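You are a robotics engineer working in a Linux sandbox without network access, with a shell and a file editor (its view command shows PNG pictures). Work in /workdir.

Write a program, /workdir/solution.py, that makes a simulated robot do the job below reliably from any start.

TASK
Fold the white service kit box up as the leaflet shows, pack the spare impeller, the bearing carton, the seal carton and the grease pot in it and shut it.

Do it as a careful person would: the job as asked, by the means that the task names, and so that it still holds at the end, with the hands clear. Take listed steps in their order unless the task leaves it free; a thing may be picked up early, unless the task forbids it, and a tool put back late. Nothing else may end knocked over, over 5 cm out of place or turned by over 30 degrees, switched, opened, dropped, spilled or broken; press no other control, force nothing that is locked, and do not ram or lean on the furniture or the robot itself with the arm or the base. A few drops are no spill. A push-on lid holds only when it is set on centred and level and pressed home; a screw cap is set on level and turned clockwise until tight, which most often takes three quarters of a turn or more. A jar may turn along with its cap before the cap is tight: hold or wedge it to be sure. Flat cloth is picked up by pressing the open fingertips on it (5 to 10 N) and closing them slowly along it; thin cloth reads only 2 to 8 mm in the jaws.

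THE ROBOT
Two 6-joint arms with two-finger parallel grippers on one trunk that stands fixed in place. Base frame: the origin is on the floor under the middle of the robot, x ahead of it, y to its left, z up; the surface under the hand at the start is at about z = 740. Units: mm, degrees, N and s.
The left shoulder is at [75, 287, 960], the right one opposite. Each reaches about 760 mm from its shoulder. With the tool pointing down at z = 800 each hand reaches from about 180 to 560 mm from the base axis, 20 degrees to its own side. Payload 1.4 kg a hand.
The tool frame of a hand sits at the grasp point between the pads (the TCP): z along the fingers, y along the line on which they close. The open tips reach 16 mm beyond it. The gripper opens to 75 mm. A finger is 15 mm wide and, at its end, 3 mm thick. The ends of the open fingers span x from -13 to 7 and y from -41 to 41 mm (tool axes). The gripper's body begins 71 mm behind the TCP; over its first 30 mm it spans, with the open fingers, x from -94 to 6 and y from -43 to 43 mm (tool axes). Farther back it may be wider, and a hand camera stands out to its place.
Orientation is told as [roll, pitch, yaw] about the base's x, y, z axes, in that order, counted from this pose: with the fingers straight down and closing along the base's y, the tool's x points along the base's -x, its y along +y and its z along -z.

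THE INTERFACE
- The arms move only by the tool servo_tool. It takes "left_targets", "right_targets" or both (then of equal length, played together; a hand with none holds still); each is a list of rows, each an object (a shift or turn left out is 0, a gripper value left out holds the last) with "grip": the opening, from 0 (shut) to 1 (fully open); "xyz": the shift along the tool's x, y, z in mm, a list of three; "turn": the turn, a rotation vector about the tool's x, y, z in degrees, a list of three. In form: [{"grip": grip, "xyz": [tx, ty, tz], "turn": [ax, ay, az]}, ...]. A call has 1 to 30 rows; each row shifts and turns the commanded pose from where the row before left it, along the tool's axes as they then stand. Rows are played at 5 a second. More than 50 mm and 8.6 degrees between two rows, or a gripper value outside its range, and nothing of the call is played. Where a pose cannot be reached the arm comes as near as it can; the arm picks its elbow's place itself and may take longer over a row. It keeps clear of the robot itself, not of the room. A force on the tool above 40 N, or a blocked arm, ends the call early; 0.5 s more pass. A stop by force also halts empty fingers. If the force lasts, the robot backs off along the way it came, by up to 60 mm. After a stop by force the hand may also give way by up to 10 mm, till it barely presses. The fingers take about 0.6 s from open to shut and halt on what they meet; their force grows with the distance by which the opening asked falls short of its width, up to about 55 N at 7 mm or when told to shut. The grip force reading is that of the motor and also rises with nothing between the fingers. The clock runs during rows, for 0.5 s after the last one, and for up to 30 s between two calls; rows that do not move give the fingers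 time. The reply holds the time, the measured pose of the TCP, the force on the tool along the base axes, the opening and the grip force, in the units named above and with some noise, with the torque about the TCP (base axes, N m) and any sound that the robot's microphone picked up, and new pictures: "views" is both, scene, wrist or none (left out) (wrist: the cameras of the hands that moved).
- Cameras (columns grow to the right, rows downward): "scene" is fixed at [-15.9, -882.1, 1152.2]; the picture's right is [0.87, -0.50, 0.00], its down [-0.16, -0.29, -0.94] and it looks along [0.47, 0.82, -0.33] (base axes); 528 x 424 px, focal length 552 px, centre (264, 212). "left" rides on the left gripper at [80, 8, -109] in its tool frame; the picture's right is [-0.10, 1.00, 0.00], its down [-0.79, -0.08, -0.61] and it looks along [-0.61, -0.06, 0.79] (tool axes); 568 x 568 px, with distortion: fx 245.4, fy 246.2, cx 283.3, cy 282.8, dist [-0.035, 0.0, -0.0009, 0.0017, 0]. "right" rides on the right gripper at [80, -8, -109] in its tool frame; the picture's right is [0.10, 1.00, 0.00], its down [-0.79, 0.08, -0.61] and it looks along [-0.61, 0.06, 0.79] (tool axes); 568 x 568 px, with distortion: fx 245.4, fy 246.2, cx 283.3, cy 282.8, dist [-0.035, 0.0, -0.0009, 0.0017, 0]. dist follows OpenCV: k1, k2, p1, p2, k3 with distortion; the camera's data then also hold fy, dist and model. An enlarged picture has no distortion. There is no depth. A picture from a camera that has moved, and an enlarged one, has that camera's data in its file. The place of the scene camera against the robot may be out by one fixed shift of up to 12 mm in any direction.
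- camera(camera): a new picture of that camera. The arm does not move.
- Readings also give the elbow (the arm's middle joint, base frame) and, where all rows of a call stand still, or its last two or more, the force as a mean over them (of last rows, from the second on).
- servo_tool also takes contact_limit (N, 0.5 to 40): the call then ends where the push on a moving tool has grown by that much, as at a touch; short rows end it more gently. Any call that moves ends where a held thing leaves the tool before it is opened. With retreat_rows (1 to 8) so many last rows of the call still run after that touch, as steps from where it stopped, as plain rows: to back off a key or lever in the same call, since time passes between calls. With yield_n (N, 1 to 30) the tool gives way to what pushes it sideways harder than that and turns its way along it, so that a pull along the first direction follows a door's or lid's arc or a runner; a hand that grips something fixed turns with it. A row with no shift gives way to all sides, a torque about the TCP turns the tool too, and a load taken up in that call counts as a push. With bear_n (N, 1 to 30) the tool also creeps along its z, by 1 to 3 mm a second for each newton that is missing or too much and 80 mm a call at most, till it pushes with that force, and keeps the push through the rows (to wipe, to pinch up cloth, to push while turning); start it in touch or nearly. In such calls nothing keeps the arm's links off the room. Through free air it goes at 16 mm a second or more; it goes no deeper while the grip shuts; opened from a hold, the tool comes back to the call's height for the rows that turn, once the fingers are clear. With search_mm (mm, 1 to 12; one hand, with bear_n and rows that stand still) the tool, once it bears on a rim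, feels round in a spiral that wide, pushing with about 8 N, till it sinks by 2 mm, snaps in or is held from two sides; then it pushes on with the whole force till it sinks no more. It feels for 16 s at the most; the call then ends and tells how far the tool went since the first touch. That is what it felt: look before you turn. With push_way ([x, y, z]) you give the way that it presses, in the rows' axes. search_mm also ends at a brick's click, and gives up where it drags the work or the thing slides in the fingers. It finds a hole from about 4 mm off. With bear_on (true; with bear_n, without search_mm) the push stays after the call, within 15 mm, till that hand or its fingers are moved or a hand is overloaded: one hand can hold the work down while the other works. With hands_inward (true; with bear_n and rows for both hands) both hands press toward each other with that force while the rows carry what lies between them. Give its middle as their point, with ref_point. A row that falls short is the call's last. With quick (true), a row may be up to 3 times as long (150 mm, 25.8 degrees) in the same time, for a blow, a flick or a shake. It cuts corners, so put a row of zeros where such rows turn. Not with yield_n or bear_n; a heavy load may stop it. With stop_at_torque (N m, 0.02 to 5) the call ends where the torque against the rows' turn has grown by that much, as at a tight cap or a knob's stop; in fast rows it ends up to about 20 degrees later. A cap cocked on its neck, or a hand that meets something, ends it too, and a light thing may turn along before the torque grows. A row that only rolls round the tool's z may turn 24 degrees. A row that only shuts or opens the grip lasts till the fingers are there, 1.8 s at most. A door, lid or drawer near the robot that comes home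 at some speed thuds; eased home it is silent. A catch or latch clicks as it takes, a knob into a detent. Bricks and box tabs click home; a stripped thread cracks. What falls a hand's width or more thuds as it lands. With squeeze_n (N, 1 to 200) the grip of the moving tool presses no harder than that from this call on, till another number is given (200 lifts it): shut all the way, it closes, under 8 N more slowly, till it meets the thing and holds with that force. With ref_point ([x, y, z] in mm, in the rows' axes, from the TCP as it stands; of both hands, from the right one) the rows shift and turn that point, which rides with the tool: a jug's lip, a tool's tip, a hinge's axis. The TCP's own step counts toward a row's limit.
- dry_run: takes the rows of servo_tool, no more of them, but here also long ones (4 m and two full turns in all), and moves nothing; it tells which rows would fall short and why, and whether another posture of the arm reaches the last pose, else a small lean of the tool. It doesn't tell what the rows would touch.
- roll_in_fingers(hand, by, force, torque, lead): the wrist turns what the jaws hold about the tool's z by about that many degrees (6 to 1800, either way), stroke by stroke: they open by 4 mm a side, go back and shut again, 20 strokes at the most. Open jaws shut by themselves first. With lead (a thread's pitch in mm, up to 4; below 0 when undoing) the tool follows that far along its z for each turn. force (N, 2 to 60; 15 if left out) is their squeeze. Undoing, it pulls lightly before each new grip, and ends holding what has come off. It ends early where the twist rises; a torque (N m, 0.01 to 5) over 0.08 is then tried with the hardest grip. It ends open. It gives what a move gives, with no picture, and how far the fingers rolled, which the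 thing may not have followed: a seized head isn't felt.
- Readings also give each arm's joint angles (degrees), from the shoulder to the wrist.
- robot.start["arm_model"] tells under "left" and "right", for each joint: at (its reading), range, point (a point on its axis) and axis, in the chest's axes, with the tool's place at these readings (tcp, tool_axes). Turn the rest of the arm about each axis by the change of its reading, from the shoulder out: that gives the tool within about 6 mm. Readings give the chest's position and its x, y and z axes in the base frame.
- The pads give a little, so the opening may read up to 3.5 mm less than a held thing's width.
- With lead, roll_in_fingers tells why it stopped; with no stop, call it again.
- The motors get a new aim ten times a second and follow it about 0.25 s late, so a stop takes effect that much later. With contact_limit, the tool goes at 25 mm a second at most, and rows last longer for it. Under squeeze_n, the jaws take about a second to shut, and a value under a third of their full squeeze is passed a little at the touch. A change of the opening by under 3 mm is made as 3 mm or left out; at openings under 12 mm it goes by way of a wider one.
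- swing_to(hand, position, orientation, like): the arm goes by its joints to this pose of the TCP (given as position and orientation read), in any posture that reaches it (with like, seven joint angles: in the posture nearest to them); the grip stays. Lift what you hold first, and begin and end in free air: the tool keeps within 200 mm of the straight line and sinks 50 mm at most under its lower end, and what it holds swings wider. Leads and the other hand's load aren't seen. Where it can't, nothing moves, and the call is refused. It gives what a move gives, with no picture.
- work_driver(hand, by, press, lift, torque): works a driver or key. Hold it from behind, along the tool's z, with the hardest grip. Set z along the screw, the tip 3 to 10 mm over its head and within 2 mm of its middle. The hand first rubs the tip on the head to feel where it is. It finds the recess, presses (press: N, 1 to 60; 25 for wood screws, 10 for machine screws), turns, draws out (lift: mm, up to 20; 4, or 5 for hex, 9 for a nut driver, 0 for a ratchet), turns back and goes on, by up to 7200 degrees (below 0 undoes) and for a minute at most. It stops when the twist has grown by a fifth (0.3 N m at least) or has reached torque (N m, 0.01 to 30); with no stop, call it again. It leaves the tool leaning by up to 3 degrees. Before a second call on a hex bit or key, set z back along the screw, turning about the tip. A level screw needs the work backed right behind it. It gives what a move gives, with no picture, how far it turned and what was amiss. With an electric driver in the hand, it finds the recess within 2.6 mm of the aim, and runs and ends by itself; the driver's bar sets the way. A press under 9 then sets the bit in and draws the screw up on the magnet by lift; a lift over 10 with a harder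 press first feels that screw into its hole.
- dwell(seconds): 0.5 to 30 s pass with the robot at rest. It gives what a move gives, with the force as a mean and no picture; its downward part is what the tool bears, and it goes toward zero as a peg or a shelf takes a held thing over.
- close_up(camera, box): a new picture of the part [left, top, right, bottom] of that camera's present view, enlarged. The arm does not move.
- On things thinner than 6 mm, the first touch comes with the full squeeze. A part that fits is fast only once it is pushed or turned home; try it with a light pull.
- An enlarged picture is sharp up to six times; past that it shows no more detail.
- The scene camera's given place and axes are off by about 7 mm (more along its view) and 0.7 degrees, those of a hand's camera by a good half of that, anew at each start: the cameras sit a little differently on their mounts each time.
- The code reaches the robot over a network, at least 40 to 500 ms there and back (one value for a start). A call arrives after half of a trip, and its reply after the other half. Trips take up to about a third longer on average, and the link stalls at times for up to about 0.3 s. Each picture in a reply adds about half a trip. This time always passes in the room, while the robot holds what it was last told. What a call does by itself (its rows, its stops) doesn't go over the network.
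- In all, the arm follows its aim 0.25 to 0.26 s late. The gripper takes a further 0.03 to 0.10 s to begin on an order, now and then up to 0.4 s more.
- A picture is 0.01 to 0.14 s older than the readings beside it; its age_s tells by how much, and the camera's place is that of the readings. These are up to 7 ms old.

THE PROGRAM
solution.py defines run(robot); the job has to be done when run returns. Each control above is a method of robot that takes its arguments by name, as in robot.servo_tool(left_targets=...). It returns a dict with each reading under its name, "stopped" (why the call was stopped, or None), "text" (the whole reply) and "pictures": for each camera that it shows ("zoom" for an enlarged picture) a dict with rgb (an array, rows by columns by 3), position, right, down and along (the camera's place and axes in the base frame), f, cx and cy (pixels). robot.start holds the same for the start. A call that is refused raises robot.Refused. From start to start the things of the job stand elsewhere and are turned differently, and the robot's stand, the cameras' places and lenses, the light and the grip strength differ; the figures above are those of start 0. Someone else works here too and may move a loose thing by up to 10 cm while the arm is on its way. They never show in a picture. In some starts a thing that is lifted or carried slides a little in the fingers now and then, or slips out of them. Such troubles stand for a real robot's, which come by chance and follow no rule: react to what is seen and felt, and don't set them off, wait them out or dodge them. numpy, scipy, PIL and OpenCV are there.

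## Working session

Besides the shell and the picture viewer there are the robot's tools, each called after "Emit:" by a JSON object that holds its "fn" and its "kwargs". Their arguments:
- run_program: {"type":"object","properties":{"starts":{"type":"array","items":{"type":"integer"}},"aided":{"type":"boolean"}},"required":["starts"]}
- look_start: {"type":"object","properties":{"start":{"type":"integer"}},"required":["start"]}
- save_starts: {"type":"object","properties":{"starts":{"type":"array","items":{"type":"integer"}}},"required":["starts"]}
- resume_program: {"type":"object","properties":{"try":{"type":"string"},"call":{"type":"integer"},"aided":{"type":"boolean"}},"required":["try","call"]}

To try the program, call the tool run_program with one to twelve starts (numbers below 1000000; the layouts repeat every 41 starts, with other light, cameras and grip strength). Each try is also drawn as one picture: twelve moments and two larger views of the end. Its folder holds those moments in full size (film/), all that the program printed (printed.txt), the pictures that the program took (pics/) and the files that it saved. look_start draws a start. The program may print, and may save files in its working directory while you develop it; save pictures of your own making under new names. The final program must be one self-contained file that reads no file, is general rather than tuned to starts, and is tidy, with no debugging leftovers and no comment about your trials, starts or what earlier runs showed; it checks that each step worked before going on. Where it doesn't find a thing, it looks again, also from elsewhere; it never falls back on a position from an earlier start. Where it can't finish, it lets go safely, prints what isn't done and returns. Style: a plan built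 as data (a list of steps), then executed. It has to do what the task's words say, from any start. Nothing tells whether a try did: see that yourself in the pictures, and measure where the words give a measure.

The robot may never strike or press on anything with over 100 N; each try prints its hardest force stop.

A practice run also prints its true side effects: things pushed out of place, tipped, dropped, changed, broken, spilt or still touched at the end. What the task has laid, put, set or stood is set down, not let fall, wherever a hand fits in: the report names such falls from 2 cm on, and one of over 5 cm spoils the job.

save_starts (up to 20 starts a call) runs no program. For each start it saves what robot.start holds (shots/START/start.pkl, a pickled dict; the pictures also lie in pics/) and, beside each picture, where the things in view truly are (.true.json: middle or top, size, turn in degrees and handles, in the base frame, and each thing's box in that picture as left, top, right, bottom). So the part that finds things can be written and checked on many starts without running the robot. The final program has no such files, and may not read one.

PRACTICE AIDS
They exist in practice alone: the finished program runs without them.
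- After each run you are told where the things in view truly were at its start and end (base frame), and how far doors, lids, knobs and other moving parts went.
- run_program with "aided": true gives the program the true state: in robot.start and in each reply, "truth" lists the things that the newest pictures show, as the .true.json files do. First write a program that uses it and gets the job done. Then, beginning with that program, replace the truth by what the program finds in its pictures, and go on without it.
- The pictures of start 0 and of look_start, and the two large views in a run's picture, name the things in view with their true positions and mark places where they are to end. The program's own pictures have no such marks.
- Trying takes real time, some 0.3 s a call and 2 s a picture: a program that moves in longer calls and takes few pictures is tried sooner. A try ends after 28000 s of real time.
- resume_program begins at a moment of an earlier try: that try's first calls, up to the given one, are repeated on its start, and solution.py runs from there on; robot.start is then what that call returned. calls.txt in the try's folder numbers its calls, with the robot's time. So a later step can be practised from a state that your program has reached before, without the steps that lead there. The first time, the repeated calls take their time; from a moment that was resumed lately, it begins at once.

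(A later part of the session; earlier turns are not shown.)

```bash
cd /workdir; cat src/p1_geometry.py
```

```text
import re
from dataclasses import dataclass, field, replace
from itertools import product

import cv2
import numpy as np
from scipy.ndimage import gaussian_filter, map_coordinates
from scipy.spatial.distance import cdist
from scipy.spatial.transform import Rotation

# --------------------------------------------------------------------------- geometry

X, Y, Z = np.eye(3)
HANDS = ("left", "right")
TABLE = 740.0
DOWN = np.diag([-1.0, 1.0, -1.0])       # tool axes at orientation [0, 0, 0]


class Trouble(Exception):
    """A step did not go as planned."""


def sind(a):
    return np.sin(np.radians(a))


def cosd(a):
    return np.cos(np.radians(a))


def atand(y, x):
    return np.degrees(np.arctan2(y, x))


def norm(v):
    return np.linalg.norm(v, axis=-1)


def unit(v):
    v = np.asarray(v, float)
    return v / (norm(v)[..., None] + 1e-12)


def cross(a, b):
    a, b = np.asarray(a, float), np.asarray(b, float)
    return a[..., [1, 2, 0]] * b[..., [2, 0, 1]] - a[..., [2, 0, 1]] * b[..., [1, 2, 0]]


def turn(axis, degrees):
    """Rotation matrix about a unit axis."""
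    x, y, z = axis
    c, s = cosd(degrees), sind(degrees)
    k = 1 - c
    return np.array([[c + x * x * k, x * y * k - z * s, x * z * k + y * s],
                     [y * x * k + z * s, c + y * y * k, y * z * k - x * s],
                     [z * x * k - y * s, z * y * k + x * s, c + z * z * k]])


def spin(vector):
    """Rotation matrix of a rotation vector in degrees."""
    return turn(unit(vector), norm(vector))


def rotvec(matrix):
    return Rotation.from_matrix(matrix).as_rotvec(degrees=True)


def tool_axes(along, toward):
    """Tool axes with z along `along` and x as near to `toward` as can be."""
    z = unit(along)
    x = unit(toward - z * (z @ toward))
    return np.c_[x, cross(z, x), z]


def segment_gaps(a, b):
    """Distances between the segments of a and those of b (each ... x 2 x 3)."""
    da, db, r = a[..., 1, :] - a[..., 0, :], b[..., 1, :] - b[..., 0, :], a[..., 0, :] - b[..., 0, :]
    aa, bb, ab = (da * da).sum(-1) + 1e-9, (db * db).sum(-1) + 1e-9, (da * db).sum(-1)
    ar, br = (da * r).sum(-1), (db * r).sum(-1)
    s = np.clip((ab * br - ar * bb) / (aa * bb - ab * ab + 1e-6), 0, 1)
    t = np.clip((ab * s + br) / bb, 0, 1)
    s = np.clip((ab * t - ar) / aa, 0, 1)
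    return norm(r + da * s[..., None] - db * t[..., None])


# --------------------------------------------------------------------------- the arms

LIMITS = np.array([[-148, 173], [-88, 118], [26, 175], [-88, 88], [2, 178], [-118, 118.0]])
WRIST_TO_TCP = np.array([44, 0, 166.3])
UPPER_ARM, FOREARM, FOREARM_BEND = 264.0, np.hypot(245, 60), atand(60, 245)
STIFFNESS = np.radians([80, 80, 80, 10, 10, 10.0])          # N m a degree
MOST_TORQUE = np.array([12, 12, 12, 3.3, 3.3, 3.3])         # N m, before an arm counts as blocked
MOST_LAG = 108.0                                            # mm, likewise
FLEX = np.array([0.08, 0.06, 0.06, 0.55, 0.55, 0.55])       # degrees a N m, beyond the motors
BACKLASH = np.array([0.19, 0.07, 0.0, 0.02, 0.09, 0.05])    # degrees
FULL_OPENING = 75.0
TIP = 16.0                                                  # the fingertips' z in the tool frame


def side_of(hand):
    return 1 if hand == "right" else -1


def shoulder(hand):
    return np.array([60, -300.0 * side_of(hand), 960])


def chain(hand, q):
    """TCP, tool axes, joint axes and points on them, for six joint angles."""
    s, base = side_of(hand), shoulder(hand)
    r1 = turn(Z, s * q[0])
    p2 = base + r1[:, 0] * 20
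    p3 = p2 + r1 @ turn(Y, q[1])[:, 2] * UPPER_ARM
    p4 = p3 + r1 @ turn(Y, q[1] + q[2] - 90) @ [245, 0, 60]
    r4 = r1 @ turn(Y, q[1] + q[2] + q[3] - 180)
    wrist = p4 - r4[:, 2] * 74
    r5 = r4 @ turn(X, -s * (q[4] - 90))
    axes = r5 @ turn(Z, -s * q[5]) @ DOWN
    joints = np.array([s * Z, r1[:, 1], r1[:, 1], r1[:, 1], -s * r4[:, 0], -s * r5[:, 2]])
    return wrist + axes @ WRIST_TO_TCP, axes, joints, np.array([base, p2, p3, p4, wrist, wrist])


def joints_for(hand, p, axes):
    """Joint angles for a tool pose; beyond the arm's length the elbow comes out straight."""
    s = side_of(hand)
    w = p - axes @ WRIST_TO_TCP - shoulder(hand)
    heading = atand(w[1], w[0])
    m = turn(Z, -heading) @ axes @ DOWN
    pitch = atand(m[0, 2], m[2, 2])
    r, z = np.hypot(w[0], w[1]) - 20 + 74 * sind(pitch), w[2] + 74 * cosd(pitch)
    c = (r * r + z * z - UPPER_ARM ** 2 - FOREARM ** 2) / (2 * UPPER_ARM * FOREARM)
    bend = np.degrees(np.arccos(np.clip(c, -1, 1)))
    q2 = atand(r, z) - atand(FOREARM * sind(bend), UPPER_ARM + FOREARM * cosd(bend))
    q3 = bend + FOREARM_BEND
    roll = np.degrees(np.arcsin(np.clip(m[1, 2], -1, 1)))
    return np.array([s * heading, q2, q3, pitch - q2 - q3 + 180, 90 + s * roll,
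                     -s * atand(m[1, 0], m[1, 1])])


def joint_room(q):
    return min((q - LIMITS[:, 0]).min(), (LIMITS[:, 1] - q).min())


def weight_torque(links):
    """The torque of the arm's own weight at each joint, N m."""
    _, axes, joints, at = links
    centres = np.array([(at[1] + at[2]) / 2, (at[2] + at[3]) / 2, (at[3] + at[4]) / 2,
                        at[4] + axes @ [0, 0, 20], at[4] + axes @ [8, 0, 85]])
    borne = np.triu(np.ones((6, 5)), -1) * [1.5, 1.0, 0.45, 0.4, 0.7] * 9.8e-3
    levers = borne @ centres - borne.sum(1)[:, None] * at
    return (cross(levers, -Z) * joints).sum(1)


def friction(links):
    """How far each joint trails its command in motion, and its resting bias, in degrees."""
    reach = np.hypot(*(links[3][4] - links[3][0])[:2])
    return np.array([0.3, 0.3 + reach / 330, 1.0, 1.0, 1.05, 1.1]), np.array([0, 0.05, 0.4, -0.1, 0.1, 0])


def arm_capsules(hand, q, opening):
    """The arm as segments with radii: two fingers of four segments each, then hand and links."""
    p, axes, joints, at = chain(hand, q)
    parts = []
    for s in (-1, 1):
        y = s * opening / 2
        parts += [[(3, y + s * 2, 14), (0, y + s * 7, -45), 4], [(-3, y + s * 2, 14), (-36, y + s * 4, -17), 3],
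                  [(-36, y + s * 4, -17), (-88, y + s * 6, -42), 6], [(-8, y + s * 4, -5), (-25, y + s * 9, -45), 7]]
    parts += [[(-5, -42, -68), (-5, 42, -68), 12], [(-45, -42, -68), (-45, 42, -68), 12],
              [(-84, -42, -62), (-84, 42, -62), 10], [(-46, 0, -110), (-43, 0, -180), 30],
              [(0, 0, -105), (86, 0, -118), 8], [(86, -8, -116), (86, 8, -116), 14]]
    segments = np.array([part[:2] for part in parts], float) @ axes.T + p
    out, up = -side_of(hand) * joints[4], unit(at[3] - at[4])
    links = [[at[4] + 68 * out - 10 * up, at[4] + 68 * out + 27 * up], [at[3], at[3]], [at[3], at[2]], [at[2], at[1]]]
    return np.concatenate([segments, links]), np.array([part[2] for part in parts] + [31, 48, 26, 32.0])


def body_room(segments, radii):
    """Clearance from the robot's own platform and trunk."""
    x, y, z = segments[:-2].T
    platform = np.hypot(np.maximum(x - 172, 0), np.maximum(z - 868, 0))
    shoulders = np.hypot(x - 70, abs(y) - 300) - 62
    return (np.min([platform, shoulders, x - 105], 0) - radii[:-2]).min()


def arm_room(a, b):
    """Clearance between two sets of capsules."""
    (middle_a, size_a), (middle_b, size_b) = ((s.mean(1), norm(s[:, 1] - s[:, 0]) / 2 + r) for s, r in (a, b))
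    apart = cdist(middle_a, middle_b)
    near = apart - size_a[:, None] - size_b <= (apart - a[1][:, None] - b[1]).min() + 1e-6
    i, k = np.nonzero(near)
    return (segment_gaps(a[0][i], b[0][k]) - a[1][i] - b[1][k]).min()


def beads(segments, radii):
    """Capsules as rows of balls."""
    shares = np.linspace(0, 1, 5)[:, None, None]
    return (segments[:, 0] + (segments[:, 1] - segments[:, 0]) * shares).reshape(-1, 3), np.tile(radii, 5)


def leaflet_room(points):
    """Distance from the space at the far side of the table in which the leaflet stands."""
    ahead = 0.9 * (575 + 0.45 * (points[:, 2] - TABLE) - points[:, 0])
    return np.maximum(np.maximum(ahead, points[:, 2] - 1020), abs(points[:, 1]) - 380)


# --------------------------------------------------------------------------- the box

CARD = 3.0


@dataclass
class Panel:
    """A panel of the flat blank: u to the box's right, v toward the lid, from the base's middle."""
    name: str
    parent: str
    outline: list           # the first two points lie on the crease
    creases: tuple = (0,)   # the outline's sides that are creases; the others are cut

    def __post_init__(self):
        self.outline = np.array(self.outline, float)
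        flat = np.c_[self.outline, np.full(len(self.outline), CARD / 2)]
        self.hinge = (flat[0] + flat[1]) / 2
        along, inward = unit(flat[1] - flat[0]), flat.mean(0) - self.hinge
        self.out = unit(inward - along * (inward @ along))
        self.axis = cross(self.out, Z)
        sides = np.roll(flat, -1, 0) - flat
        self.normals = unit(cross(sides, Z)) * np.sign(cross(sides[0], inward)[2])
        self.corners = flat
        self.width = ((flat - self.hinge) @ self.out).max()


def both_ways(half):
    """A whole outline from its right half, which begins on the crease."""
    return [(-half[0][0], half[0][1])] + half + [(-u, v) for u, v in half[:0:-1]]


def make_panels():
    panels = [
        Panel("base", None, both_ways([(96.5, -86.6), (96.5, 86.5)]), (0, 1, 2, 3)),
        Panel("front wall", "base", both_ways([(96.5, -86.6), (96.5, -137.7)]), (0, 2)),
        Panel("wall top", "front wall", both_ways([(94.5, -137.7), (94, -144.5)]), (0, 2)),
        Panel("inner wall", "wall top", both_ways([(94, -144.5), (90.8, -192.8)])),
        Panel("back wall", "base", both_ways([(96.5, 86.5), (96.5, 137.5)]), (0, 2)),
        Panel("lid", "back wall", both_ways([(92, 137.5), (92, 300.4)]), (0, 1, 2, 3)),
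        Panel("flap", "lid", both_ways([(86.7, 300.4), (75.1, 343)]))]
    wing = [(92, 299.5), (92, 143), (99.7, 145.5), (108.1, 151.1), (116.9, 160.4), (125.1, 173.4),
            (134.2, 190.6), (134.1, 283.5)]
    ear = [(145.4, 83), (98.7, 83), (98.7, 142.2), (135.7, 142.2), (145.4, 122)]
    for name, s in (("right", 1), ("left", -1)):
        panels += [
            Panel(name + " side", "base", np.array([(96.5, -83), (96.5, 83), (147.4, 83), (147.4, -83)]) * [s, 1], (0, 1, 3)),
            Panel(name + " front ear", name + " side", np.array(ear) * [s, -1]),
            Panel(name + " back ear", name + " side", np.array(ear) * [s, 1]),
            Panel(name + " wing", "lid", np.array(wing) * [s, 1])]
    return panels


PANELS = make_panels()
INDEX = {panel.name: i for i, panel in enumerate(PANELS)}
PANEL = {panel.name: panel for panel in PANELS}
RIM_NORMALS = np.array([np.resize(panel.normals, (8, 3)).T for panel in PANELS])
RIM_LEVELS = np.array([np.resize((panel.corners * panel.normals).sum(1), 8) for panel in PANELS])


class Box:
    """The box with its place on the table (x, y, yaw), its creases' angles and the panel on which it lies."""

    def __init__(self, place, angles, lying="base"):
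        self.place, self.angles = np.array(place, float), np.array(angles, float)
        self.axes = turn(Z, place[2])
        self.origin = np.array([place[0], place[1], TABLE])
        turns, shifts = [self.axes], [self.origin]
        for panel, angle in zip(PANELS[1:], self.angles[1:]):
            i, fold = INDEX[panel.parent], turn(panel.axis, angle)
            turns.append(turns[i] @ fold)
            shifts.append(shifts[i] + turns[i] @ (panel.hinge - fold @ panel.hinge))
        level = self.axes @ turns[INDEX[lying]].T
        self.turns, self.shifts = level @ turns, self.origin + (shifts - shifts[INDEX[lying]]) @ level.T

    def angle(self, name):
        return self.angles[INDEX[name]]

    def folded(self, angles):
        changed = [angles.get(panel.name, angle) for panel, angle in zip(PANELS, self.angles)]
        return Box(angles.get("place", self.place), changed, angles.get("lying", "base"))

    def point(self, uvz, panel="base"):
        i = INDEX[panel]
        return np.asarray(uvz, float) @ self.turns[i].T + self.shifts[i]

    def way(self, uvz, panel="base"):
        return self.turns[INDEX[panel]] @ np.asarray(uvz, float)

    def local(self, point):
        return (point - self.origin) @ self.axes

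    def beyond_rims(self, local):
        """How far points given in each panel's own frame lie outside its outline."""
        return (local @ RIM_NORMALS - RIM_LEVELS[:, None]).max(2)

    def first_hit(self, eye, points):
        """For each ray from the eye, where it meets a panel: 1 is at the point, inf is never."""
        start, ray = (eye - self.shifts)[:, None] @ self.turns, (points - eye) @ self.turns
        t = (CARD / 2 - start[..., 2]) / np.where(abs(ray[..., 2]) < 1e-6, 1e-6, ray[..., 2])
        return np.where((self.beyond_rims(start + ray * t[..., None]) <= 0) & (t > 0), t, np.inf).min(0)

    def distances(self, points):
        """Distance of each point from each panel."""
        local = (points - self.shifts[:, None]) @ self.turns
        return np.hypot(np.maximum(self.beyond_rims(local), 0), local[..., 2] - CARD / 2) - CARD / 2
```

```bash
cd /workdir; cat src/p2_sight.py
```

```text
# --------------------------------------------------------------------------- seeing

def rim_samples():
    """Points along the panels' rims: place, outward normal, panel and whether the rim is cut."""
    rims = []
    for i, panel in enumerate(PANELS):
        for k, (a, b) in enumerate(zip(panel.corners, np.roll(panel.corners, -1, 0))):
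            rims.append((a, b, panel.normals[k], i, k not in panel.creases))
    for s in (-1, 1):
        rims.append(([36 * s, -79, CARD / 2], [70 * s, -79, CARD / 2], -Y, 0, True))
    samples = []
    for a, b, normal, i, cut in rims:
        a, b = np.array(a, float), np.array(b, float)
        count = int((norm(b - a) - 3) / 5)
        for t in (np.arange(count) + 0.8) / (count + 0.6):
            p = a + (b - a) * t
            on_tab = PANELS[i].name == "inner wall" and p[1] < -192 and 33 < abs(p[0]) < 73
            if not on_tab:
                samples.append((p, normal, i, cut))
    return [np.array(column) for column in zip(*samples)]


def lineage():
    """For each panel, the creases that move it."""
    table = np.zeros((len(PANELS), len(PANELS)), bool)
    for i, panel in enumerate(PANELS[1:], 1):
        table[i] = table[INDEX[panel.parent]]
        table[i, i] = True
    return table


RIM, RIM_NORMAL, RIM_PANEL, RIM_CUT = rim_samples()
MOVED_BY = lineage()


class View:
    """A picture with its camera's place."""

    def __init__(self, picture):
        self.rgb = np.asarray(picture["rgb"], np.float32)
        self.eye = np.array(picture["position"], float)
        self.axes = np.c_[picture["right"], picture["down"], picture["along"]]
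        self.focal = np.array([picture["f"], picture.get("fy", picture["f"])])
        self.centre = np.array([picture["cx"], picture["cy"]])
        self.dist = picture.get("dist", [0] * 5)
        self.size = np.array(self.rgb.shape[1::-1])
        self.hidden = None      # capsules of the arms when the picture was taken

    def project(self, points):
        d = (points - self.eye) @ self.axes
        x, y = np.moveaxis(d[..., :2] / np.maximum(d[..., 2:], 1), -1, 0)
        k1, k2, p1, p2, _ = self.dist
        rr = np.minimum(x * x + y * y, 4)
        gain = 1 + k1 * rr + k2 * rr * rr
        bent = [x * gain + 2 * p1 * x * y + p2 * (rr + 2 * x * x), y * gain + p1 * (rr + 2 * y * y) + 2 * p2 * x * y]
        return np.stack(bent, -1) * self.focal + self.centre

    def rays(self, pixels):
        matrix = np.array([[self.focal[0], 0, self.centre[0]], [0, self.focal[1], self.centre[1]], [0, 0, 1]])
        xy = cv2.undistortPoints(np.array(pixels, float).reshape(-1, 1, 2), matrix, np.array(self.dist, float))[:, 0]
        return np.c_[xy, np.ones(len(xy))] @ self.axes.T

    def on_level(self, pixels, z):
        rays = self.rays(pixels)
        return self.eye + rays * ((z - self.eye[2]) / rays[:, 2:])

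    def shows(self, points, border=0):
        d, pixels = points - self.eye, self.project(points)
        ahead = d @ self.axes[:, 2] > np.maximum(20, 0.5 * norm(d))
        return ahead & (pixels > border).all(-1) & (pixels < self.size - 1 - border).all(-1)

    def behind_arm(self, points, spare=4):
        segments, radii = self.hidden
        ends = np.stack([self.eye + unit(points - self.eye) * 35, points], 1)
        return (segment_gaps(ends[:, None], segments) < radii + spare).any(1)


def visible_rims(view, box):
    """The rim points that should show as a step from bright card to something darker."""
    turns = box.turns[RIM_PANEL]
    points = np.einsum("nij,nj->ni", turns, RIM) + box.shifts[RIM_PANEL]
    out, up = np.einsum("nij,nj->ni", turns, RIM_NORMAL), turns[:, :, 2]
    sight = unit(view.eye - points)
    facing = (sight * up).sum(1)
    points = points + up * np.sign(facing)[:, None] * CARD / 2
    distance = norm(view.eye - points)
    seen = view.shows(points, 8) & (abs(facing) > 0.17)
    seen &= box.first_hit(view.eye, points - 2 * out) > 1 - 2 / distance
    dark_edge = RIM_CUT & ((sight * out).sum(1) * CARD * view.focal[0] / distance > 0.9)
    beyond = points + 3.5 * unit(out - sight * (sight * out).sum(1)[:, None])
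    seen &= dark_edge | np.isinf(box.first_hit(view.eye, beyond)) | (RIM_CUT & (RIM_PANEL == 0))
    seen[seen] = ~view.behind_arm(points[seen])
    return np.flatnonzero(seen), points[seen], out[seen], cross(up, out)[seen]


def rim_steps(view, points, out, along, reach):
    """Look across each rim for the step: pixel normal, offset of the step and its strength."""
    pixels = view.project(points)
    tangent = unit(view.project(points + along) - pixels)
    normal = tangent[:, ::-1] * [1, -1]
    normal *= np.sign(((view.project(points + out) - pixels) * normal).sum(1))[:, None]
    if not hasattr(view, "red"):
        view.red = gaussian_filter(view.rgb[..., 0], 0.6)
        view.bright = max(np.percentile(view.red, 97), 120)
    span = int(np.ceil(reach.max())) + 2
    offsets = np.arange(-2 * span, 2 * span + 1) / 2
    spots = pixels[:, None] + normal[:, None] * offsets[None, :, None]
    red = map_coordinates(view.red, [spots[..., 1], spots[..., 0]], order=1, mode="nearest")
    inner, offsets = red[:, :-4], offsets[2:-2]
    step = (inner - red[:, 4:]) / (inner + 20) * (inner > 0.55 * view.bright)
    best = (np.minimum(step, 0.3 + 0.1 * step) * np.exp(-(offsets / reach[:, None]) ** 2)
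            * (abs(offsets) <= reach[:, None])).argmax(1)
    rows = np.arange(len(best))
    for _ in range(2):
        best = np.clip(best, 1, len(offsets) - 2)
        best = best - 1 + np.stack([step[rows, best + k] for k in (-1, 0, 1)]).argmax(0)
    best = np.clip(best, 1, len(offsets) - 2)
    a, b, c = (step[rows, best + k] for k in (-1, 0, 1))
    return normal, offsets[best] + np.clip(0.25 * (a - c) / (a - 2 * b + c - 1e-6), -0.5, 0.5), b


ARM_SPREAD = [0.6, 0.7, 0.8, 1.8, 1.5, 2.8,     # joint offsets, degrees
              2, 2, 2, 0.6, 1.2,                # shift and tilt of the shoulder
              3, 3, 3.5, 0.3, 0.3, 0.3]         # shift and turn of the camera on its mount
SLOT = {"left": slice(0, 17), "right": slice(17, 34), "scene": slice(34, 40)}
PLACE, ANGLES = slice(40, 43), slice(43, 43 + len(PANELS))
SILHOUETTE_TIP = np.array([3.7, FULL_OPENING / 2 + 2.5, TIP])


class Belief:
    """A Kalman filter over the errors of the arms and cameras and the state of the box."""

    def __init__(self):
        self.x = np.zeros(ANGLES.stop)
        self.cov = np.diag(np.r_[ARM_SPREAD * 2, [9] * 3, [0.7] * 3, [8, 8, 3], [0.03] * len(PANELS)] ** 2)

    @property
    def box(self):
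        return Box(self.x[PLACE], self.x[ANGLES])

    def loosen(self, index, value, spread):
        if value is not None:
            self.x[index] = value
        self.cov[index, :] = self.cov[:, index] = 0
        self.cov[index, index] = spread ** 2

    def expect(self, name, angle, spread):
        self.loosen(ANGLES.start + INDEX[name], angle, spread)

    def nudged(self, shift, yaw):
        """The box may have slid by about this much."""
        self.cov[PLACE, PLACE] += np.diag([shift, shift, yaw]) ** 2

    def true_pose(self, hand, q, x=None):
        """Where the tool is when the links stand at the angles q, offsets aside."""
        errors = (self.x if x is None else x)[SLOT[hand]]
        p, axes = chain(hand, q + errors[:6])[:2]
        tilt = spin([*errors[9:11], 0])
        return shoulder(hand) + errors[6:9] + tilt @ (p - shoulder(hand)), tilt @ axes

    def link_angles(self, hand, p, axes):
        """The inverse of true_pose."""
        errors = self.x[SLOT[hand]]
        tilt = spin([*errors[9:11], 0]).T
        return joints_for(hand, shoulder(hand) + tilt @ (p - shoulder(hand) - errors[6:9]), tilt @ axes) - errors[:6]

    def camera(self, name, q, mount, x):
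        """A camera's true place and axes; mount is its stated pose on the tool or in the room."""
        errors = x[SLOT[name]][-6:]
        p, axes = (np.zeros(3), np.eye(3)) if name == "scene" else self.true_pose(name, q, x)
        return p + axes @ (mount[0] + errors[:3]), axes @ spin(errors[3:]) @ mount[1]

    def absorb(self, jacobian, prior, change, information):
        """Take in a fit whose parameters had this prior covariance and moved by `change`."""
        gain = self.cov @ jacobian.T
        self.x += gain @ np.linalg.solve(prior, change)
        self.cov -= gain @ np.linalg.solve(np.eye(len(prior)) + information @ prior, information) @ gain.T
        self.cov = (self.cov + self.cov.T) / 2

    def see_fingers(self, hand, view, mount):
        """The two open fingertips in the hand's own picture tell how its camera sits."""
        dark = cv2.morphologyEx((view.rgb.max(2) < 100).astype(np.uint8), cv2.MORPH_OPEN, np.ones((5, 5)))
        labels = cv2.connectedComponents(dark)[1]
        local = View.__new__(View)
        local.__dict__ = dict(view.__dict__)

        def pixels(x):
            errors = x[SLOT[hand]][-6:]
            local.eye, local.axes = mount[0] + errors[:3], spin(errors[3:]) @ mount[1]
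            return local.project(SILHOUETTE_TIP * [[1, -1, 1], [1, 1, 1]]).ravel()

        found, middle = [], view.size[0] // 2
        for half, left in ((labels[:, :middle], 0), (labels[:, middle:], middle)):
            root = half[-5][half[-5] > 0]
            if not len(root):
                return False
            rows, columns = np.nonzero(half == np.bincount(root).argmax())
            found += [columns[rows <= rows.min() + 4].mean() + left, rows.min() - 0.5]
        miss = found - pixels(self.x)
        jacobian = np.array([pixels(self.x + 0.01 * e) - pixels(self.x) for e in np.eye(len(self.x))]).T * 100
        total = jacobian @ self.cov @ jacobian.T + np.eye(4) * 1.5 ** 2
        if miss @ np.linalg.solve(total, miss) > 25:
            return False
        gain = self.cov @ jacobian.T @ np.linalg.inv(total)
        self.x += gain @ miss
        self.cov -= gain @ jacobian @ self.cov
        return True

    def see_box(self, name, view, q, mount, sweep=()):
        """Fit the box's rims to a picture; returns, by panel, the rim points looked for and found."""
        eye, axes = self.camera(name, q, mount, self.x)
        jacobian = np.zeros((9 + len(PANELS), len(self.x)))
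        jacobian[6:, PLACE.start:] = np.eye(3 + len(PANELS))
        for i in range(SLOT[name].start, SLOT[name].stop):
            moved = self.camera(name, q, mount, self.x + 0.01 * np.eye(len(self.x))[i])
            jacobian[:6, i] = np.r_[moved[0] - eye, rotvec(moved[1] @ axes.T)] * 100
        noise = np.r_[[0.5] * 3, [0.12] * 3, [0.02] * 3, [0.02] * len(PANELS)] ** 2
        prior = jacobian @ self.cov @ jacobian.T + np.diag(noise)
        start = np.r_[np.zeros(6), self.x[PLACE.start:]]
        y, spread, inverse = start.copy(), prior, np.linalg.inv(prior)
        view.eye, view.axes = eye, axes
        for panel in sweep:
            y[9 + INDEX[panel]] = self.best_angle(view, Box(y[6:9], y[9:]), panel)
            spread = spread.copy()
            spread[9 + INDEX[panel], 9 + INDEX[panel]] = 9
        for share in (0.3, 0.4, 0.5, 0.6, 1, 1, 1):
            view.eye, view.axes = eye + y[:3], spin(y[3:6]) @ axes
            box = Box(y[6:9], y[9:])
            index, points, out, along = visible_rims(view, box)
            if len(index) < 12:
                return None
            pixels = view.project(points)
            gradient = np.stack([view.project(points + 0.1 * e) - pixels for e in np.eye(3)], -1) * 10
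            motion = np.einsum("nij,nkj->nki", gradient, self.rim_motion(view, box, index, points))
            tangent = unit(view.project(points + along) - pixels)
            across = np.einsum("nki,ni->nk", motion, tangent[:, ::-1] * [1, -1])
            doubt = np.sqrt(np.einsum("nk,kl,nl->n", across, spread, across))
            scale = np.maximum(norm(gradient[:, 0]), 1)
            normal, offset, strength = rim_steps(view, points, out, along, np.clip(2.5 * doubt + 1.5 * scale, 3, 45))
            across = np.einsum("nki,ni->nk", motion, normal)
            sigma = scale * np.where(RIM_CUT[index], 0.9, 2.5)
            move = np.zeros(len(y))
            for width in (3, 1.5, 0.8, 0.5, 0.4):
                miss = (offset - across @ move) / (0.5 * sigma + 0.5 * doubt * max(width - 0.5, 0))
                weight = (strength > 0.1) / sigma ** 2 / (1 + miss ** 2) ** 2
                information = across.T @ (across * weight[:, None])
                move = np.linalg.solve(information + inverse, across.T @ (weight * offset) + inverse @ (start - y))
            y += move
            spread = (1 - share) ** 2 * spread + np.linalg.inv(information + inverse)
        good = (strength > 0.1) & (abs(offset - across @ move) < 0.9 * sigma)
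        view.marks = points, good
        if good.sum() < max(12, 0.4 * len(good)):
            return None
        self.absorb(jacobian, prior, y - start, information)
        panels = RIM_PANEL[index]
        return {panel.name: ((panels == i).sum(), good[panels == i].sum()) for i, panel in enumerate(PANELS)}

    @staticmethod
    def rim_motion(view, box, index, points):
        """How rim points move against the camera with each parameter of the fit."""
        count, degree = len(points), np.pi / 180
        hinges = np.array([box.point(panel.hinge, panel.name) for panel in PANELS])
        axes = np.array([box.way(panel.axis, panel.name) for panel in PANELS])
        return np.concatenate([
            np.broadcast_to(-np.eye(3), (count, 3, 3)),
            -cross(np.eye(3)[None], (points - view.eye)[:, None]) * degree,
            np.broadcast_to(np.eye(3)[:2], (count, 2, 3)),
            cross(Z, points - box.origin)[:, None] * degree,
            cross(axes[None], points[:, None] - hinges) * degree * MOVED_BY[RIM_PANEL[index]][..., None]], 1)

    @staticmethod
    def best_angle(view, box, panel):
        """Search a crease's whole range for the angle at which the most rim shows."""
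        angles, scores = np.arange(0, 131, 2.5), []
        for angle in angles:
            index, points, out, along = visible_rims(view, box.folded({panel: angle}))
            mine = MOVED_BY[RIM_PANEL[index], INDEX[panel]] & RIM_CUT[index]
            score = 0
            if mine.any():
                reach = np.maximum(2, 2.2 * view.focal[0] / norm(points[mine] - view.eye))
                _, offset, strength = rim_steps(view, points[mine], out[mine], along[mine], reach)
                score = ((strength > 0.1) * (1 - 0.3 * abs(offset) / reach) - 0.35).sum()
            scores.append(score)
        return angles[np.argmax(scores)] if max(scores) > 3 else box.angle(panel)
```

```bash
cd /workdir; cat src/p3_motion.py
```

```text
# --------------------------------------------------------------------------- moving

@dataclass
class Aim:
    """A wish for one hand: its point `at` (tool frame) is at p and exerts this force and torque."""
    p: np.ndarray
    axes: np.ndarray
    opening: float
    at: np.ndarray = field(default_factory=lambda: TIP * Z)
    force: np.ndarray = field(default_factory=lambda: np.zeros(3))
    torque: np.ndarray = field(default_factory=lambda: np.zeros(3))
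    bite: float = 0.0       # the fingers are told to close this much farther than `opening`
    shape: dict = field(default_factory=dict)       # the creases' angles expected by then
    touching: tuple = ()    # the panels that the fingers may touch

    @property
    def tcp(self):
        return self.p - self.axes @ self.at

    def shifted(self, by):
        return replace(self, p=self.p + by)

    def eased(self):
        return replace(self, force=np.zeros(3), torque=np.zeros(3))

    def backed(self, by):
        """The same pose drawn back along the fingers, without force."""
        return self.eased().shifted(-by * self.axes[:, 2])

    def toward(self, other, share):
        def mix(name):
            return getattr(self, name) + (getattr(other, name) - getattr(self, name)) * share
        axes = self.axes @ spin(rotvec(self.axes.T @ other.axes) * share)
        return Aim(mix("p"), axes, mix("opening"), mix("at"), mix("force"), mix("torque"), mix("bite"))


def other(hand):
    return HANDS[1 - HANDS.index(hand)]


def soft_min(margins):
    return -6 * np.log(np.exp(-np.fromiter(margins, float) / 6).sum())


class Rig:
    """The robot with what is believed about it: moves are wished in true coordinates."""

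    def __init__(self, robot):
        self.robot, self.reply, self.belief = robot, robot.start, Belief()
        self.command, self.wished, self.heading, self.aim, self.grip = {}, {}, {}, {}, {}
        self.heard = ""
        self.adrift = set()     # hands whose commanded pose is known only roughly
        for hand in HANDS:
            self.forget_command(hand)
            self.grip[hand] = FULL_OPENING

    @property
    def box(self):
        return self.belief.box

    # readings

    def read_pose(self, hand):
        angles = Rotation.from_euler("xyz", self.reply[hand + "_orientation"], degrees=True)
        return np.array(self.reply[hand + "_position"], float), angles.as_matrix() @ DOWN

    def opening(self, hand):
        return self.reply[hand + "_gripper_width"]

    def felt(self, hand):
        """The force with which the tool pushes on its surroundings."""
        return -np.array(self.reply[hand + "_wrist_force"], float)

    def link_angles(self, hand):
        """The joint readings corrected for flex and backlash."""
        q = joints_for(hand, *self.read_pose(hand))
        links, lead = chain(hand, q), joints_for(hand, *self.command[hand]) - q
        band = friction(links)[0]
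        load = weight_torque(links) - (lead - np.clip(lead, -band, band)) * STIFFNESS
        return q + FLEX * load - BACKLASH * np.clip(lead / 0.3, -1, 1)

    def pose(self, hand):
        return self.belief.true_pose(hand, self.link_angles(hand))

    def where(self, hand, at=None):
        p, axes = self.pose(hand)
        return p + axes @ (self.aim[hand].at if at is None else at)

    def here(self, hand):
        """An aim for the pose that the hand has now, without any force."""
        return Aim(self.where(hand), self.pose(hand)[1], self.opening(hand), self.aim[hand].at, bite=self.aim[hand].bite)

    def capsules(self, hand):
        return arm_capsules(hand, self.link_angles(hand) + self.belief.x[SLOT[hand]][:6], self.opening(hand))

    # pictures

    def view(self, camera, window=None, picture=None):
        """A picture with its true camera pose, the link angles and the camera's stated mount."""
        if picture is None and window is None:
            picture = self.robot.camera(camera=camera)["pictures"][camera]
        elif picture is None:
            picture = self.robot.close_up(camera=camera, box=[int(c) for c in window])["pictures"]["zoom"]
        view = View(picture)
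        view.hidden = [np.concatenate(part) for part in zip(*map(self.capsules, HANDS))]
        p, axes = (np.zeros(3), np.eye(3)) if camera == "scene" else self.read_pose(camera)
        q = None if camera == "scene" else self.link_angles(camera)
        mount = axes.T @ (view.eye - p), axes.T @ view.axes
        view.eye, view.axes = self.belief.camera(camera, q, mount, self.belief.x)
        return view, q, mount

    def look(self, camera, sweep=(), window=None):
        """Take a picture and fit the box to it."""
        view, q, mount = self.view(camera, window)
        return self.belief.see_box(camera, view, q, mount, sweep)

    def look_at_fingers(self, hand):
        view, _, mount = self.view(hand, (170, 130, 400, 360))
        return self.belief.see_fingers(hand, view, mount)

    # commands

    def forget_command(self, hand):
        """The robot has made the measured pose the commanded one."""
        self.command[hand] = self.read_pose(hand)
        self.wished[hand], self.heading[hand] = joints_for(hand, *self.command[hand]), np.zeros(6)
        bite = self.aim[hand].bite if hand in self.aim else 0
        p, axes = self.pose(hand)
        self.aim[hand] = Aim(p + axes[:, 2] * TIP, axes, self.opening(hand), bite=bite)

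    def posture(self, hand, aim):
        """The link angles for an aim, their chain, and the joint torques that its push takes."""
        q = self.belief.link_angles(hand, aim.tcp, aim.axes)
        links = chain(hand, q)
        return q, links, cross(links[2], aim.p - links[3]) @ aim.force / 1000 + links[2] @ aim.torque

    def command_for(self, hand, aim):
        """The pose to command so that the soft, sticky joints bring the tool to the aim."""
        q, links, push = self.posture(hand, aim)
        self.heading[hand] = np.clip(self.heading[hand] + (q - self.wished[hand]) / 0.15, -1, 1)
        self.wished[hand] = q
        band, bias = friction(links)
        lead = band * self.heading[hand] - bias + push / STIFFNESS
        q = q - FLEX * (weight_torque(links) - push) + BACKLASH * np.clip(lead / 0.3, -1, 1) + lead
        if joint_room(q) < -3:
            raise Trouble(f"the {hand} arm can't reach {aim.p.round()}")
        return chain(hand, np.clip(q, LIMITS[:, 0] + 0.3, LIMITS[:, 1] - 0.3))[:2]

    def move(self, paths, step=10.0, swing=4.0, rest=0, rows_per_call=30, **options):
        """Lead hands through lists of aims, with at most `step` mm and `swing` degrees to a row."""
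        saved = dict(self.wished), dict(self.heading)
        poses = {hand: [] for hand in paths}
        last = dict(self.aim)
        try:
            for stage in zip(*paths.values()):
                count = 1
                for hand, aim in zip(paths, stage):
                    before = last[hand]
                    count = max(count, norm(aim.tcp - before.tcp) / step, norm(aim.force - before.force) / 4,
                                norm(rotvec(before.axes.T @ aim.axes)) / swing, abs(aim.opening - before.opening) / 25)
                count = int(np.ceil(count - 1e-3))
                for hand, aim in zip(paths, stage):
                    between = [last[hand].toward(aim, k / count) for k in range(1, count + 1)]
                    poses[hand] += [(*self.command_for(hand, a), max(a.opening - a.bite, 0)) for a in between]
                    last[hand] = aim
        except Trouble:
            self.wished, self.heading = saved
            raise
        self.aim = last
        self.play({hand: path + path[-1:] * rest for hand, path in poses.items()}, rows_per_call, **options)

    def play(self, poses, rows_per_call, persist=False, **options):
        """Send commanded poses as rows; with persist, go on when the card slips from the fingers."""
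        rows, stages = {hand: [] for hand in poses}, []
        before = dict(self.command)
        for k, stage in enumerate(zip(*poses.values())):
            steps = {hand: (p - self.command[hand][0], rotvec(self.command[hand][1].T @ axes))
                     for hand, (p, axes, _) in zip(poses, stage)}
            count = int(max(max(norm(shift) / 49, norm(angle) / 8.5) for shift, angle in steps.values())) + 1
            stages += [k] * count
            for hand, (p, axes, grip) in zip(poses, stage):
                (shift, angle), now = steps[hand], self.command[hand][1]
                for _ in range(count):
                    row = {"xyz": (now.T @ shift / count).tolist(), "turn": (angle / count).tolist()}
                    if abs(grip - self.grip[hand]) > 0.05:
                        row["grip"], self.grip[hand] = float(np.clip(grip / FULL_OPENING, 0, 1)), grip
                    rows[hand].append(row)
                    now = now @ spin(angle / count)
                self.command[hand] = p, axes
        for first in range(0, len(stages), rows_per_call):
            targets = {hand + "_targets": part[first:first + rows_per_call] for hand, part in rows.items()}
            self.reply = self.robot.servo_tool(**targets, **options)
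            stop, short = self.reply["stopped"], "short" in self.reply["text"]
            self.heard += " ".join(re.findall(r"heard:.*", self.reply["text"]))
            if not stop and not short:
                continue
            self.adrift.update(poses if short else HANDS)
            if persist and "left the tool" in (stop or ""):
                k = stages[first + int(re.search(r"row (\d+)", stop).group(1)) - 1]
                count = len(poses[hand]) - k
                left = {h: poses[h][k:] if h in poses else [(*before[h], self.grip[h])] * count for h in HANDS}
                self.command = {h: self.read_pose(h) for h in HANDS}
                self.grip.update(dict.fromkeys(poses, -1))
                return self.play(left, rows_per_call, persist - 1, **options)
            for hand in poses if short else HANDS:
                self.forget_command(hand)
                self.grip[hand] = -1
            raise Trouble(stop or "a move fell short")

    def wait(self, seconds):
        self.reply = self.robot.dwell(seconds=seconds)

    def go(self, hand, *aims, **options):
        self.move({hand: list(aims)}, **options)

    def land(self, aims):
        """Set fingertips down lightly at their aims, then press where they have come to rest."""
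        self.move({hand: [aim.eased().shifted(10 * Z)] for hand, aim in aims.items()}, step=15)
        self.move({hand: [replace(aim.eased(), force=-2 * Z)] for hand, aim in aims.items()}, step=4, rest=1)
        off = {hand: self.where(hand) - aim.p for hand, aim in aims.items()}
        self.move({hand: [aim.shifted(off[hand])] for hand, aim in aims.items()})
        return off

    def shortfall(self, hand):
        """The added force that would bring a free tool to its aim."""
        aim = self.aim[hand]
        _, _, joints, at = self.posture(hand, aim)[1]
        levers = cross(joints, aim.p - at)
        return np.linalg.solve(np.radians(levers.T @ (levers / STIFFNESS[:, None])) / 1000, aim.p - self.where(hand))

    # travel through free air

    def room(self, hand, q, opening, others, box):
        """How far the arm at these angles keeps from the robot, the table, the box and the leaflet."""
        segments, radii = arm_capsules(hand, q, opening)
        points, sizes = beads(segments, radii)
        return min(body_room(segments, radii), arm_room((segments, radii), others) - 10,
                   (points[:, 2] - sizes).min() - TABLE - 10, (leaflet_room(points) - sizes).min() + 20,
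                   (box.distances(points) - sizes).min(), 4 * joint_room(q) + 10)

    def route(self, hand, start, goal, opening):
        """Joint angles that lead from start to goal clear of everything."""
        others, box = self.capsules(other(hand)), self.box
        ends = [self.room(hand, q, opening, others, box) - 2 for q in (start, goal)]

        def clear(a, b):
            for share in np.linspace(0, 1, int(abs(b - a).max() / 2.5) + 2):
                q = a + (b - a) * share
                need = min(22, *(max(room, -15) + abs(q - end).max() * 0.6 for room, end in zip(ends, (start, goal))))
                if self.room(hand, q, opening, others, box) < need:
                    return False
            return True

        def raised(q, by):
            p, axes = chain(hand, q)[:2]
            return np.clip(joints_for(hand, p + by * Z, axes), LIMITS[:, 0] + 5, LIMITS[:, 1] - 5)

        if clear(start, goal):
            return [start, goal]
        random = np.random.default_rng(0)
        for attempt in range(150):
            lift, scatter = (30, 70, 120, 180)[attempt % 4], min(attempt // 4, 6) * np.array([4, 2, 2, 4, 4, 6])
            path = [start] + [raised(q + random.normal(size=6) * scatter, lift) for q in (start, goal)] + [goal]
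            if all(clear(a, b) for a, b in zip(path, path[1:])):
                return path
        raise Trouble(f"no free way for the {hand} arm")

    def travel(self, hand, aim):
        """Go to an aim through free air."""
        offsets = self.belief.x[SLOT[hand]][:6]
        if hand in self.adrift:
            self.forget_command(hand)
            self.reply = self.robot.swing_to(hand=hand, position=self.reply[hand + "_position"],
                                             orientation=self.reply[hand + "_orientation"])
            self.adrift.discard(hand)
        start, goal = (self.belief.link_angles(hand, a.tcp, a.axes) for a in (self.aim[hand], aim))
        path = self.route(hand, start + offsets, goal + offsets, max(aim.opening, self.opening(hand)))
        aims = []
        for a, b in zip(path, path[1:]):
            count = int(abs(b - a).max() / 5) + 1
            for k in range(1, count + 1):
                p, axes = self.belief.true_pose(hand, a + (b - a) * k / count - offsets)
                aims.append(replace(aim, p=p + axes @ aim.at, axes=axes))
        self.go(hand, *aims[:-1], aims[-1].toward(aim, 1), step=45, swing=8, rest=1)

    def park(self, hand):
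        self.travel(hand, Aim(np.array([290, -400.0 * side_of(hand), 930]), turn(Z, -15 * side_of(hand)) @ DOWN, FULL_OPENING))

    def approach(self, hand, aim, sweep=None):
        """Travel to an aim; the other arm first makes way if it stands in the room needed."""
        sweep = self.sweep(hand, [aim]) if sweep is None else sweep
        if arm_room(sweep, self.capsules(other(hand))) < 35:
            self.park(other(hand))
        try:
            self.travel(hand, aim)
        except Trouble:
            self.park(other(hand))
            self.travel(hand, aim)

    # choosing among the ways to do a thing

    def sweep(self, hand, aims):
        """The capsules that an arm fills at these aims, both truly and as commanded."""
        parts, steps = [], aims[:1]
        for a, b in zip(aims, aims[1:]):
            count = int(max(norm(b.tcp - a.tcp) / 30, norm(rotvec(a.axes.T @ b.axes)) / 13)) + 1
            steps += [a.toward(b, k / count) for k in range(1, count + 1)]
        for aim in steps:
            q, _, push = self.posture(hand, aim)
            parts += [arm_capsules(hand, q + lead, aim.opening) for lead in (self.belief.x[SLOT[hand]][:6], push / STIFFNESS)]
        return [np.concatenate(part) for part in zip(*parts)]

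    def margins(self, hand, aim, box):
        """By how much an aim keeps from each limit, in about comparable units."""
        q, links, push = self.posture(hand, aim)
        commanded = q + push * (FLEX + 1 / STIFFNESS) + friction(links)[0] * np.tanh(2 * push)
        margins = {"joints": min(joint_room(q), joint_room(commanded))}
        if margins["joints"] > 0:
            segments, radii = arm_capsules(hand, q + self.belief.x[SLOT[hand]][:6], aim.opening)
            points, sizes = beads(segments, radii)
            shaft = (points - aim.tcp) @ aim.axes[:, 2] < -12
            gaps, fingers = box.distances(points) - sizes, np.arange(len(sizes)) % len(radii) < 8
            for name in aim.touching:
                gaps[INDEX[name], fingers] = np.inf
            margins.update(
                load=40 * (1 - abs(push) / MOST_TORQUE).min(),
                lag=(MOST_LAG - norm(chain(hand, commanded)[0] - links[0])) / 2,
                body=min(body_room(segments, radii), body_room(*arm_capsules(hand, commanded, aim.opening))) / 1.5,
                leaflet=(leaflet_room(points) - sizes).min() / 1.5,
                table=2 * ((points[:, 2] - sizes)[shaft].min() - TABLE),
                card=6 + 2 * gaps[:, shaft].min())
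        return margins

    def rank(self, path, ways, hands=HANDS, keep=1):
        """The best of the ways to call path(box, *way), as (score, hand, way, aims, margins)."""
        box, shapes, best = self.box, {}, []
        for way in ways:
            aims = path(box, *way)
            for hand in hands:
                least = {}
                for aim in aims:
                    key = tuple(aim.shape.items())
                    if key not in shapes:
                        shapes[key] = box.folded(aim.shape)
                    for name, margin in self.margins(hand, aim, shapes[key]).items():
                        least[name] = min(margin, least.get(name, np.inf))
                    score = soft_min(least.values())
                    if min(least.values()) <= 0 or (len(best) == keep and score <= best[-1][0]):
                        break
                else:
                    best = sorted(best + [(score, hand, way, aims, least)], key=lambda entry: -entry[0])[:keep]
        return best

    def choose(self, path, ways, hands=HANDS):
        """The hand and the way that suit a one-handed move best."""
        best = self.rank(path, ways, hands)
        if not best:
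            raise Trouble("neither arm can do that where the box lies")
        return best[0][1:3]

    def choose_pair(self, path, ways, helping, helps, margin):
        """The best hand and way for a move, and the best way for the other hand to help."""
        ways, helps, best = list(ways), list(helps), (-np.inf,)
        for hand in HANDS:
            workers = self.rank(path, ways, [hand], keep=12)
            helpers = self.rank(helping, helps, [other(hand)], keep=len(helps)) if workers else []
            sweeps = {}
            for score, _, way, aims, _ in workers:
                sweep = self.sweep(hand, aims)
                for k, helper in enumerate(helpers):
                    if soft_min([score, helper[0]]) < best[0] + 0.5:
                        break
                    joint = margin(aims, helper[3])
                    if joint <= 0 or soft_min([score, helper[0], joint]) < best[0] + 0.5:
                        continue
                    if k not in sweeps:
                        sweeps[k] = self.sweep(other(hand), helper[3])
                    gap = arm_room(sweep, sweeps[k])
                    if gap > 6:
                        best = max(best, (soft_min([score, helper[0], joint, gap / 2]), hand, way, helper[2]))
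        if len(best) == 1:
            raise Trouble("the arms can't do that together where the box lies")
        return best[1:]
```

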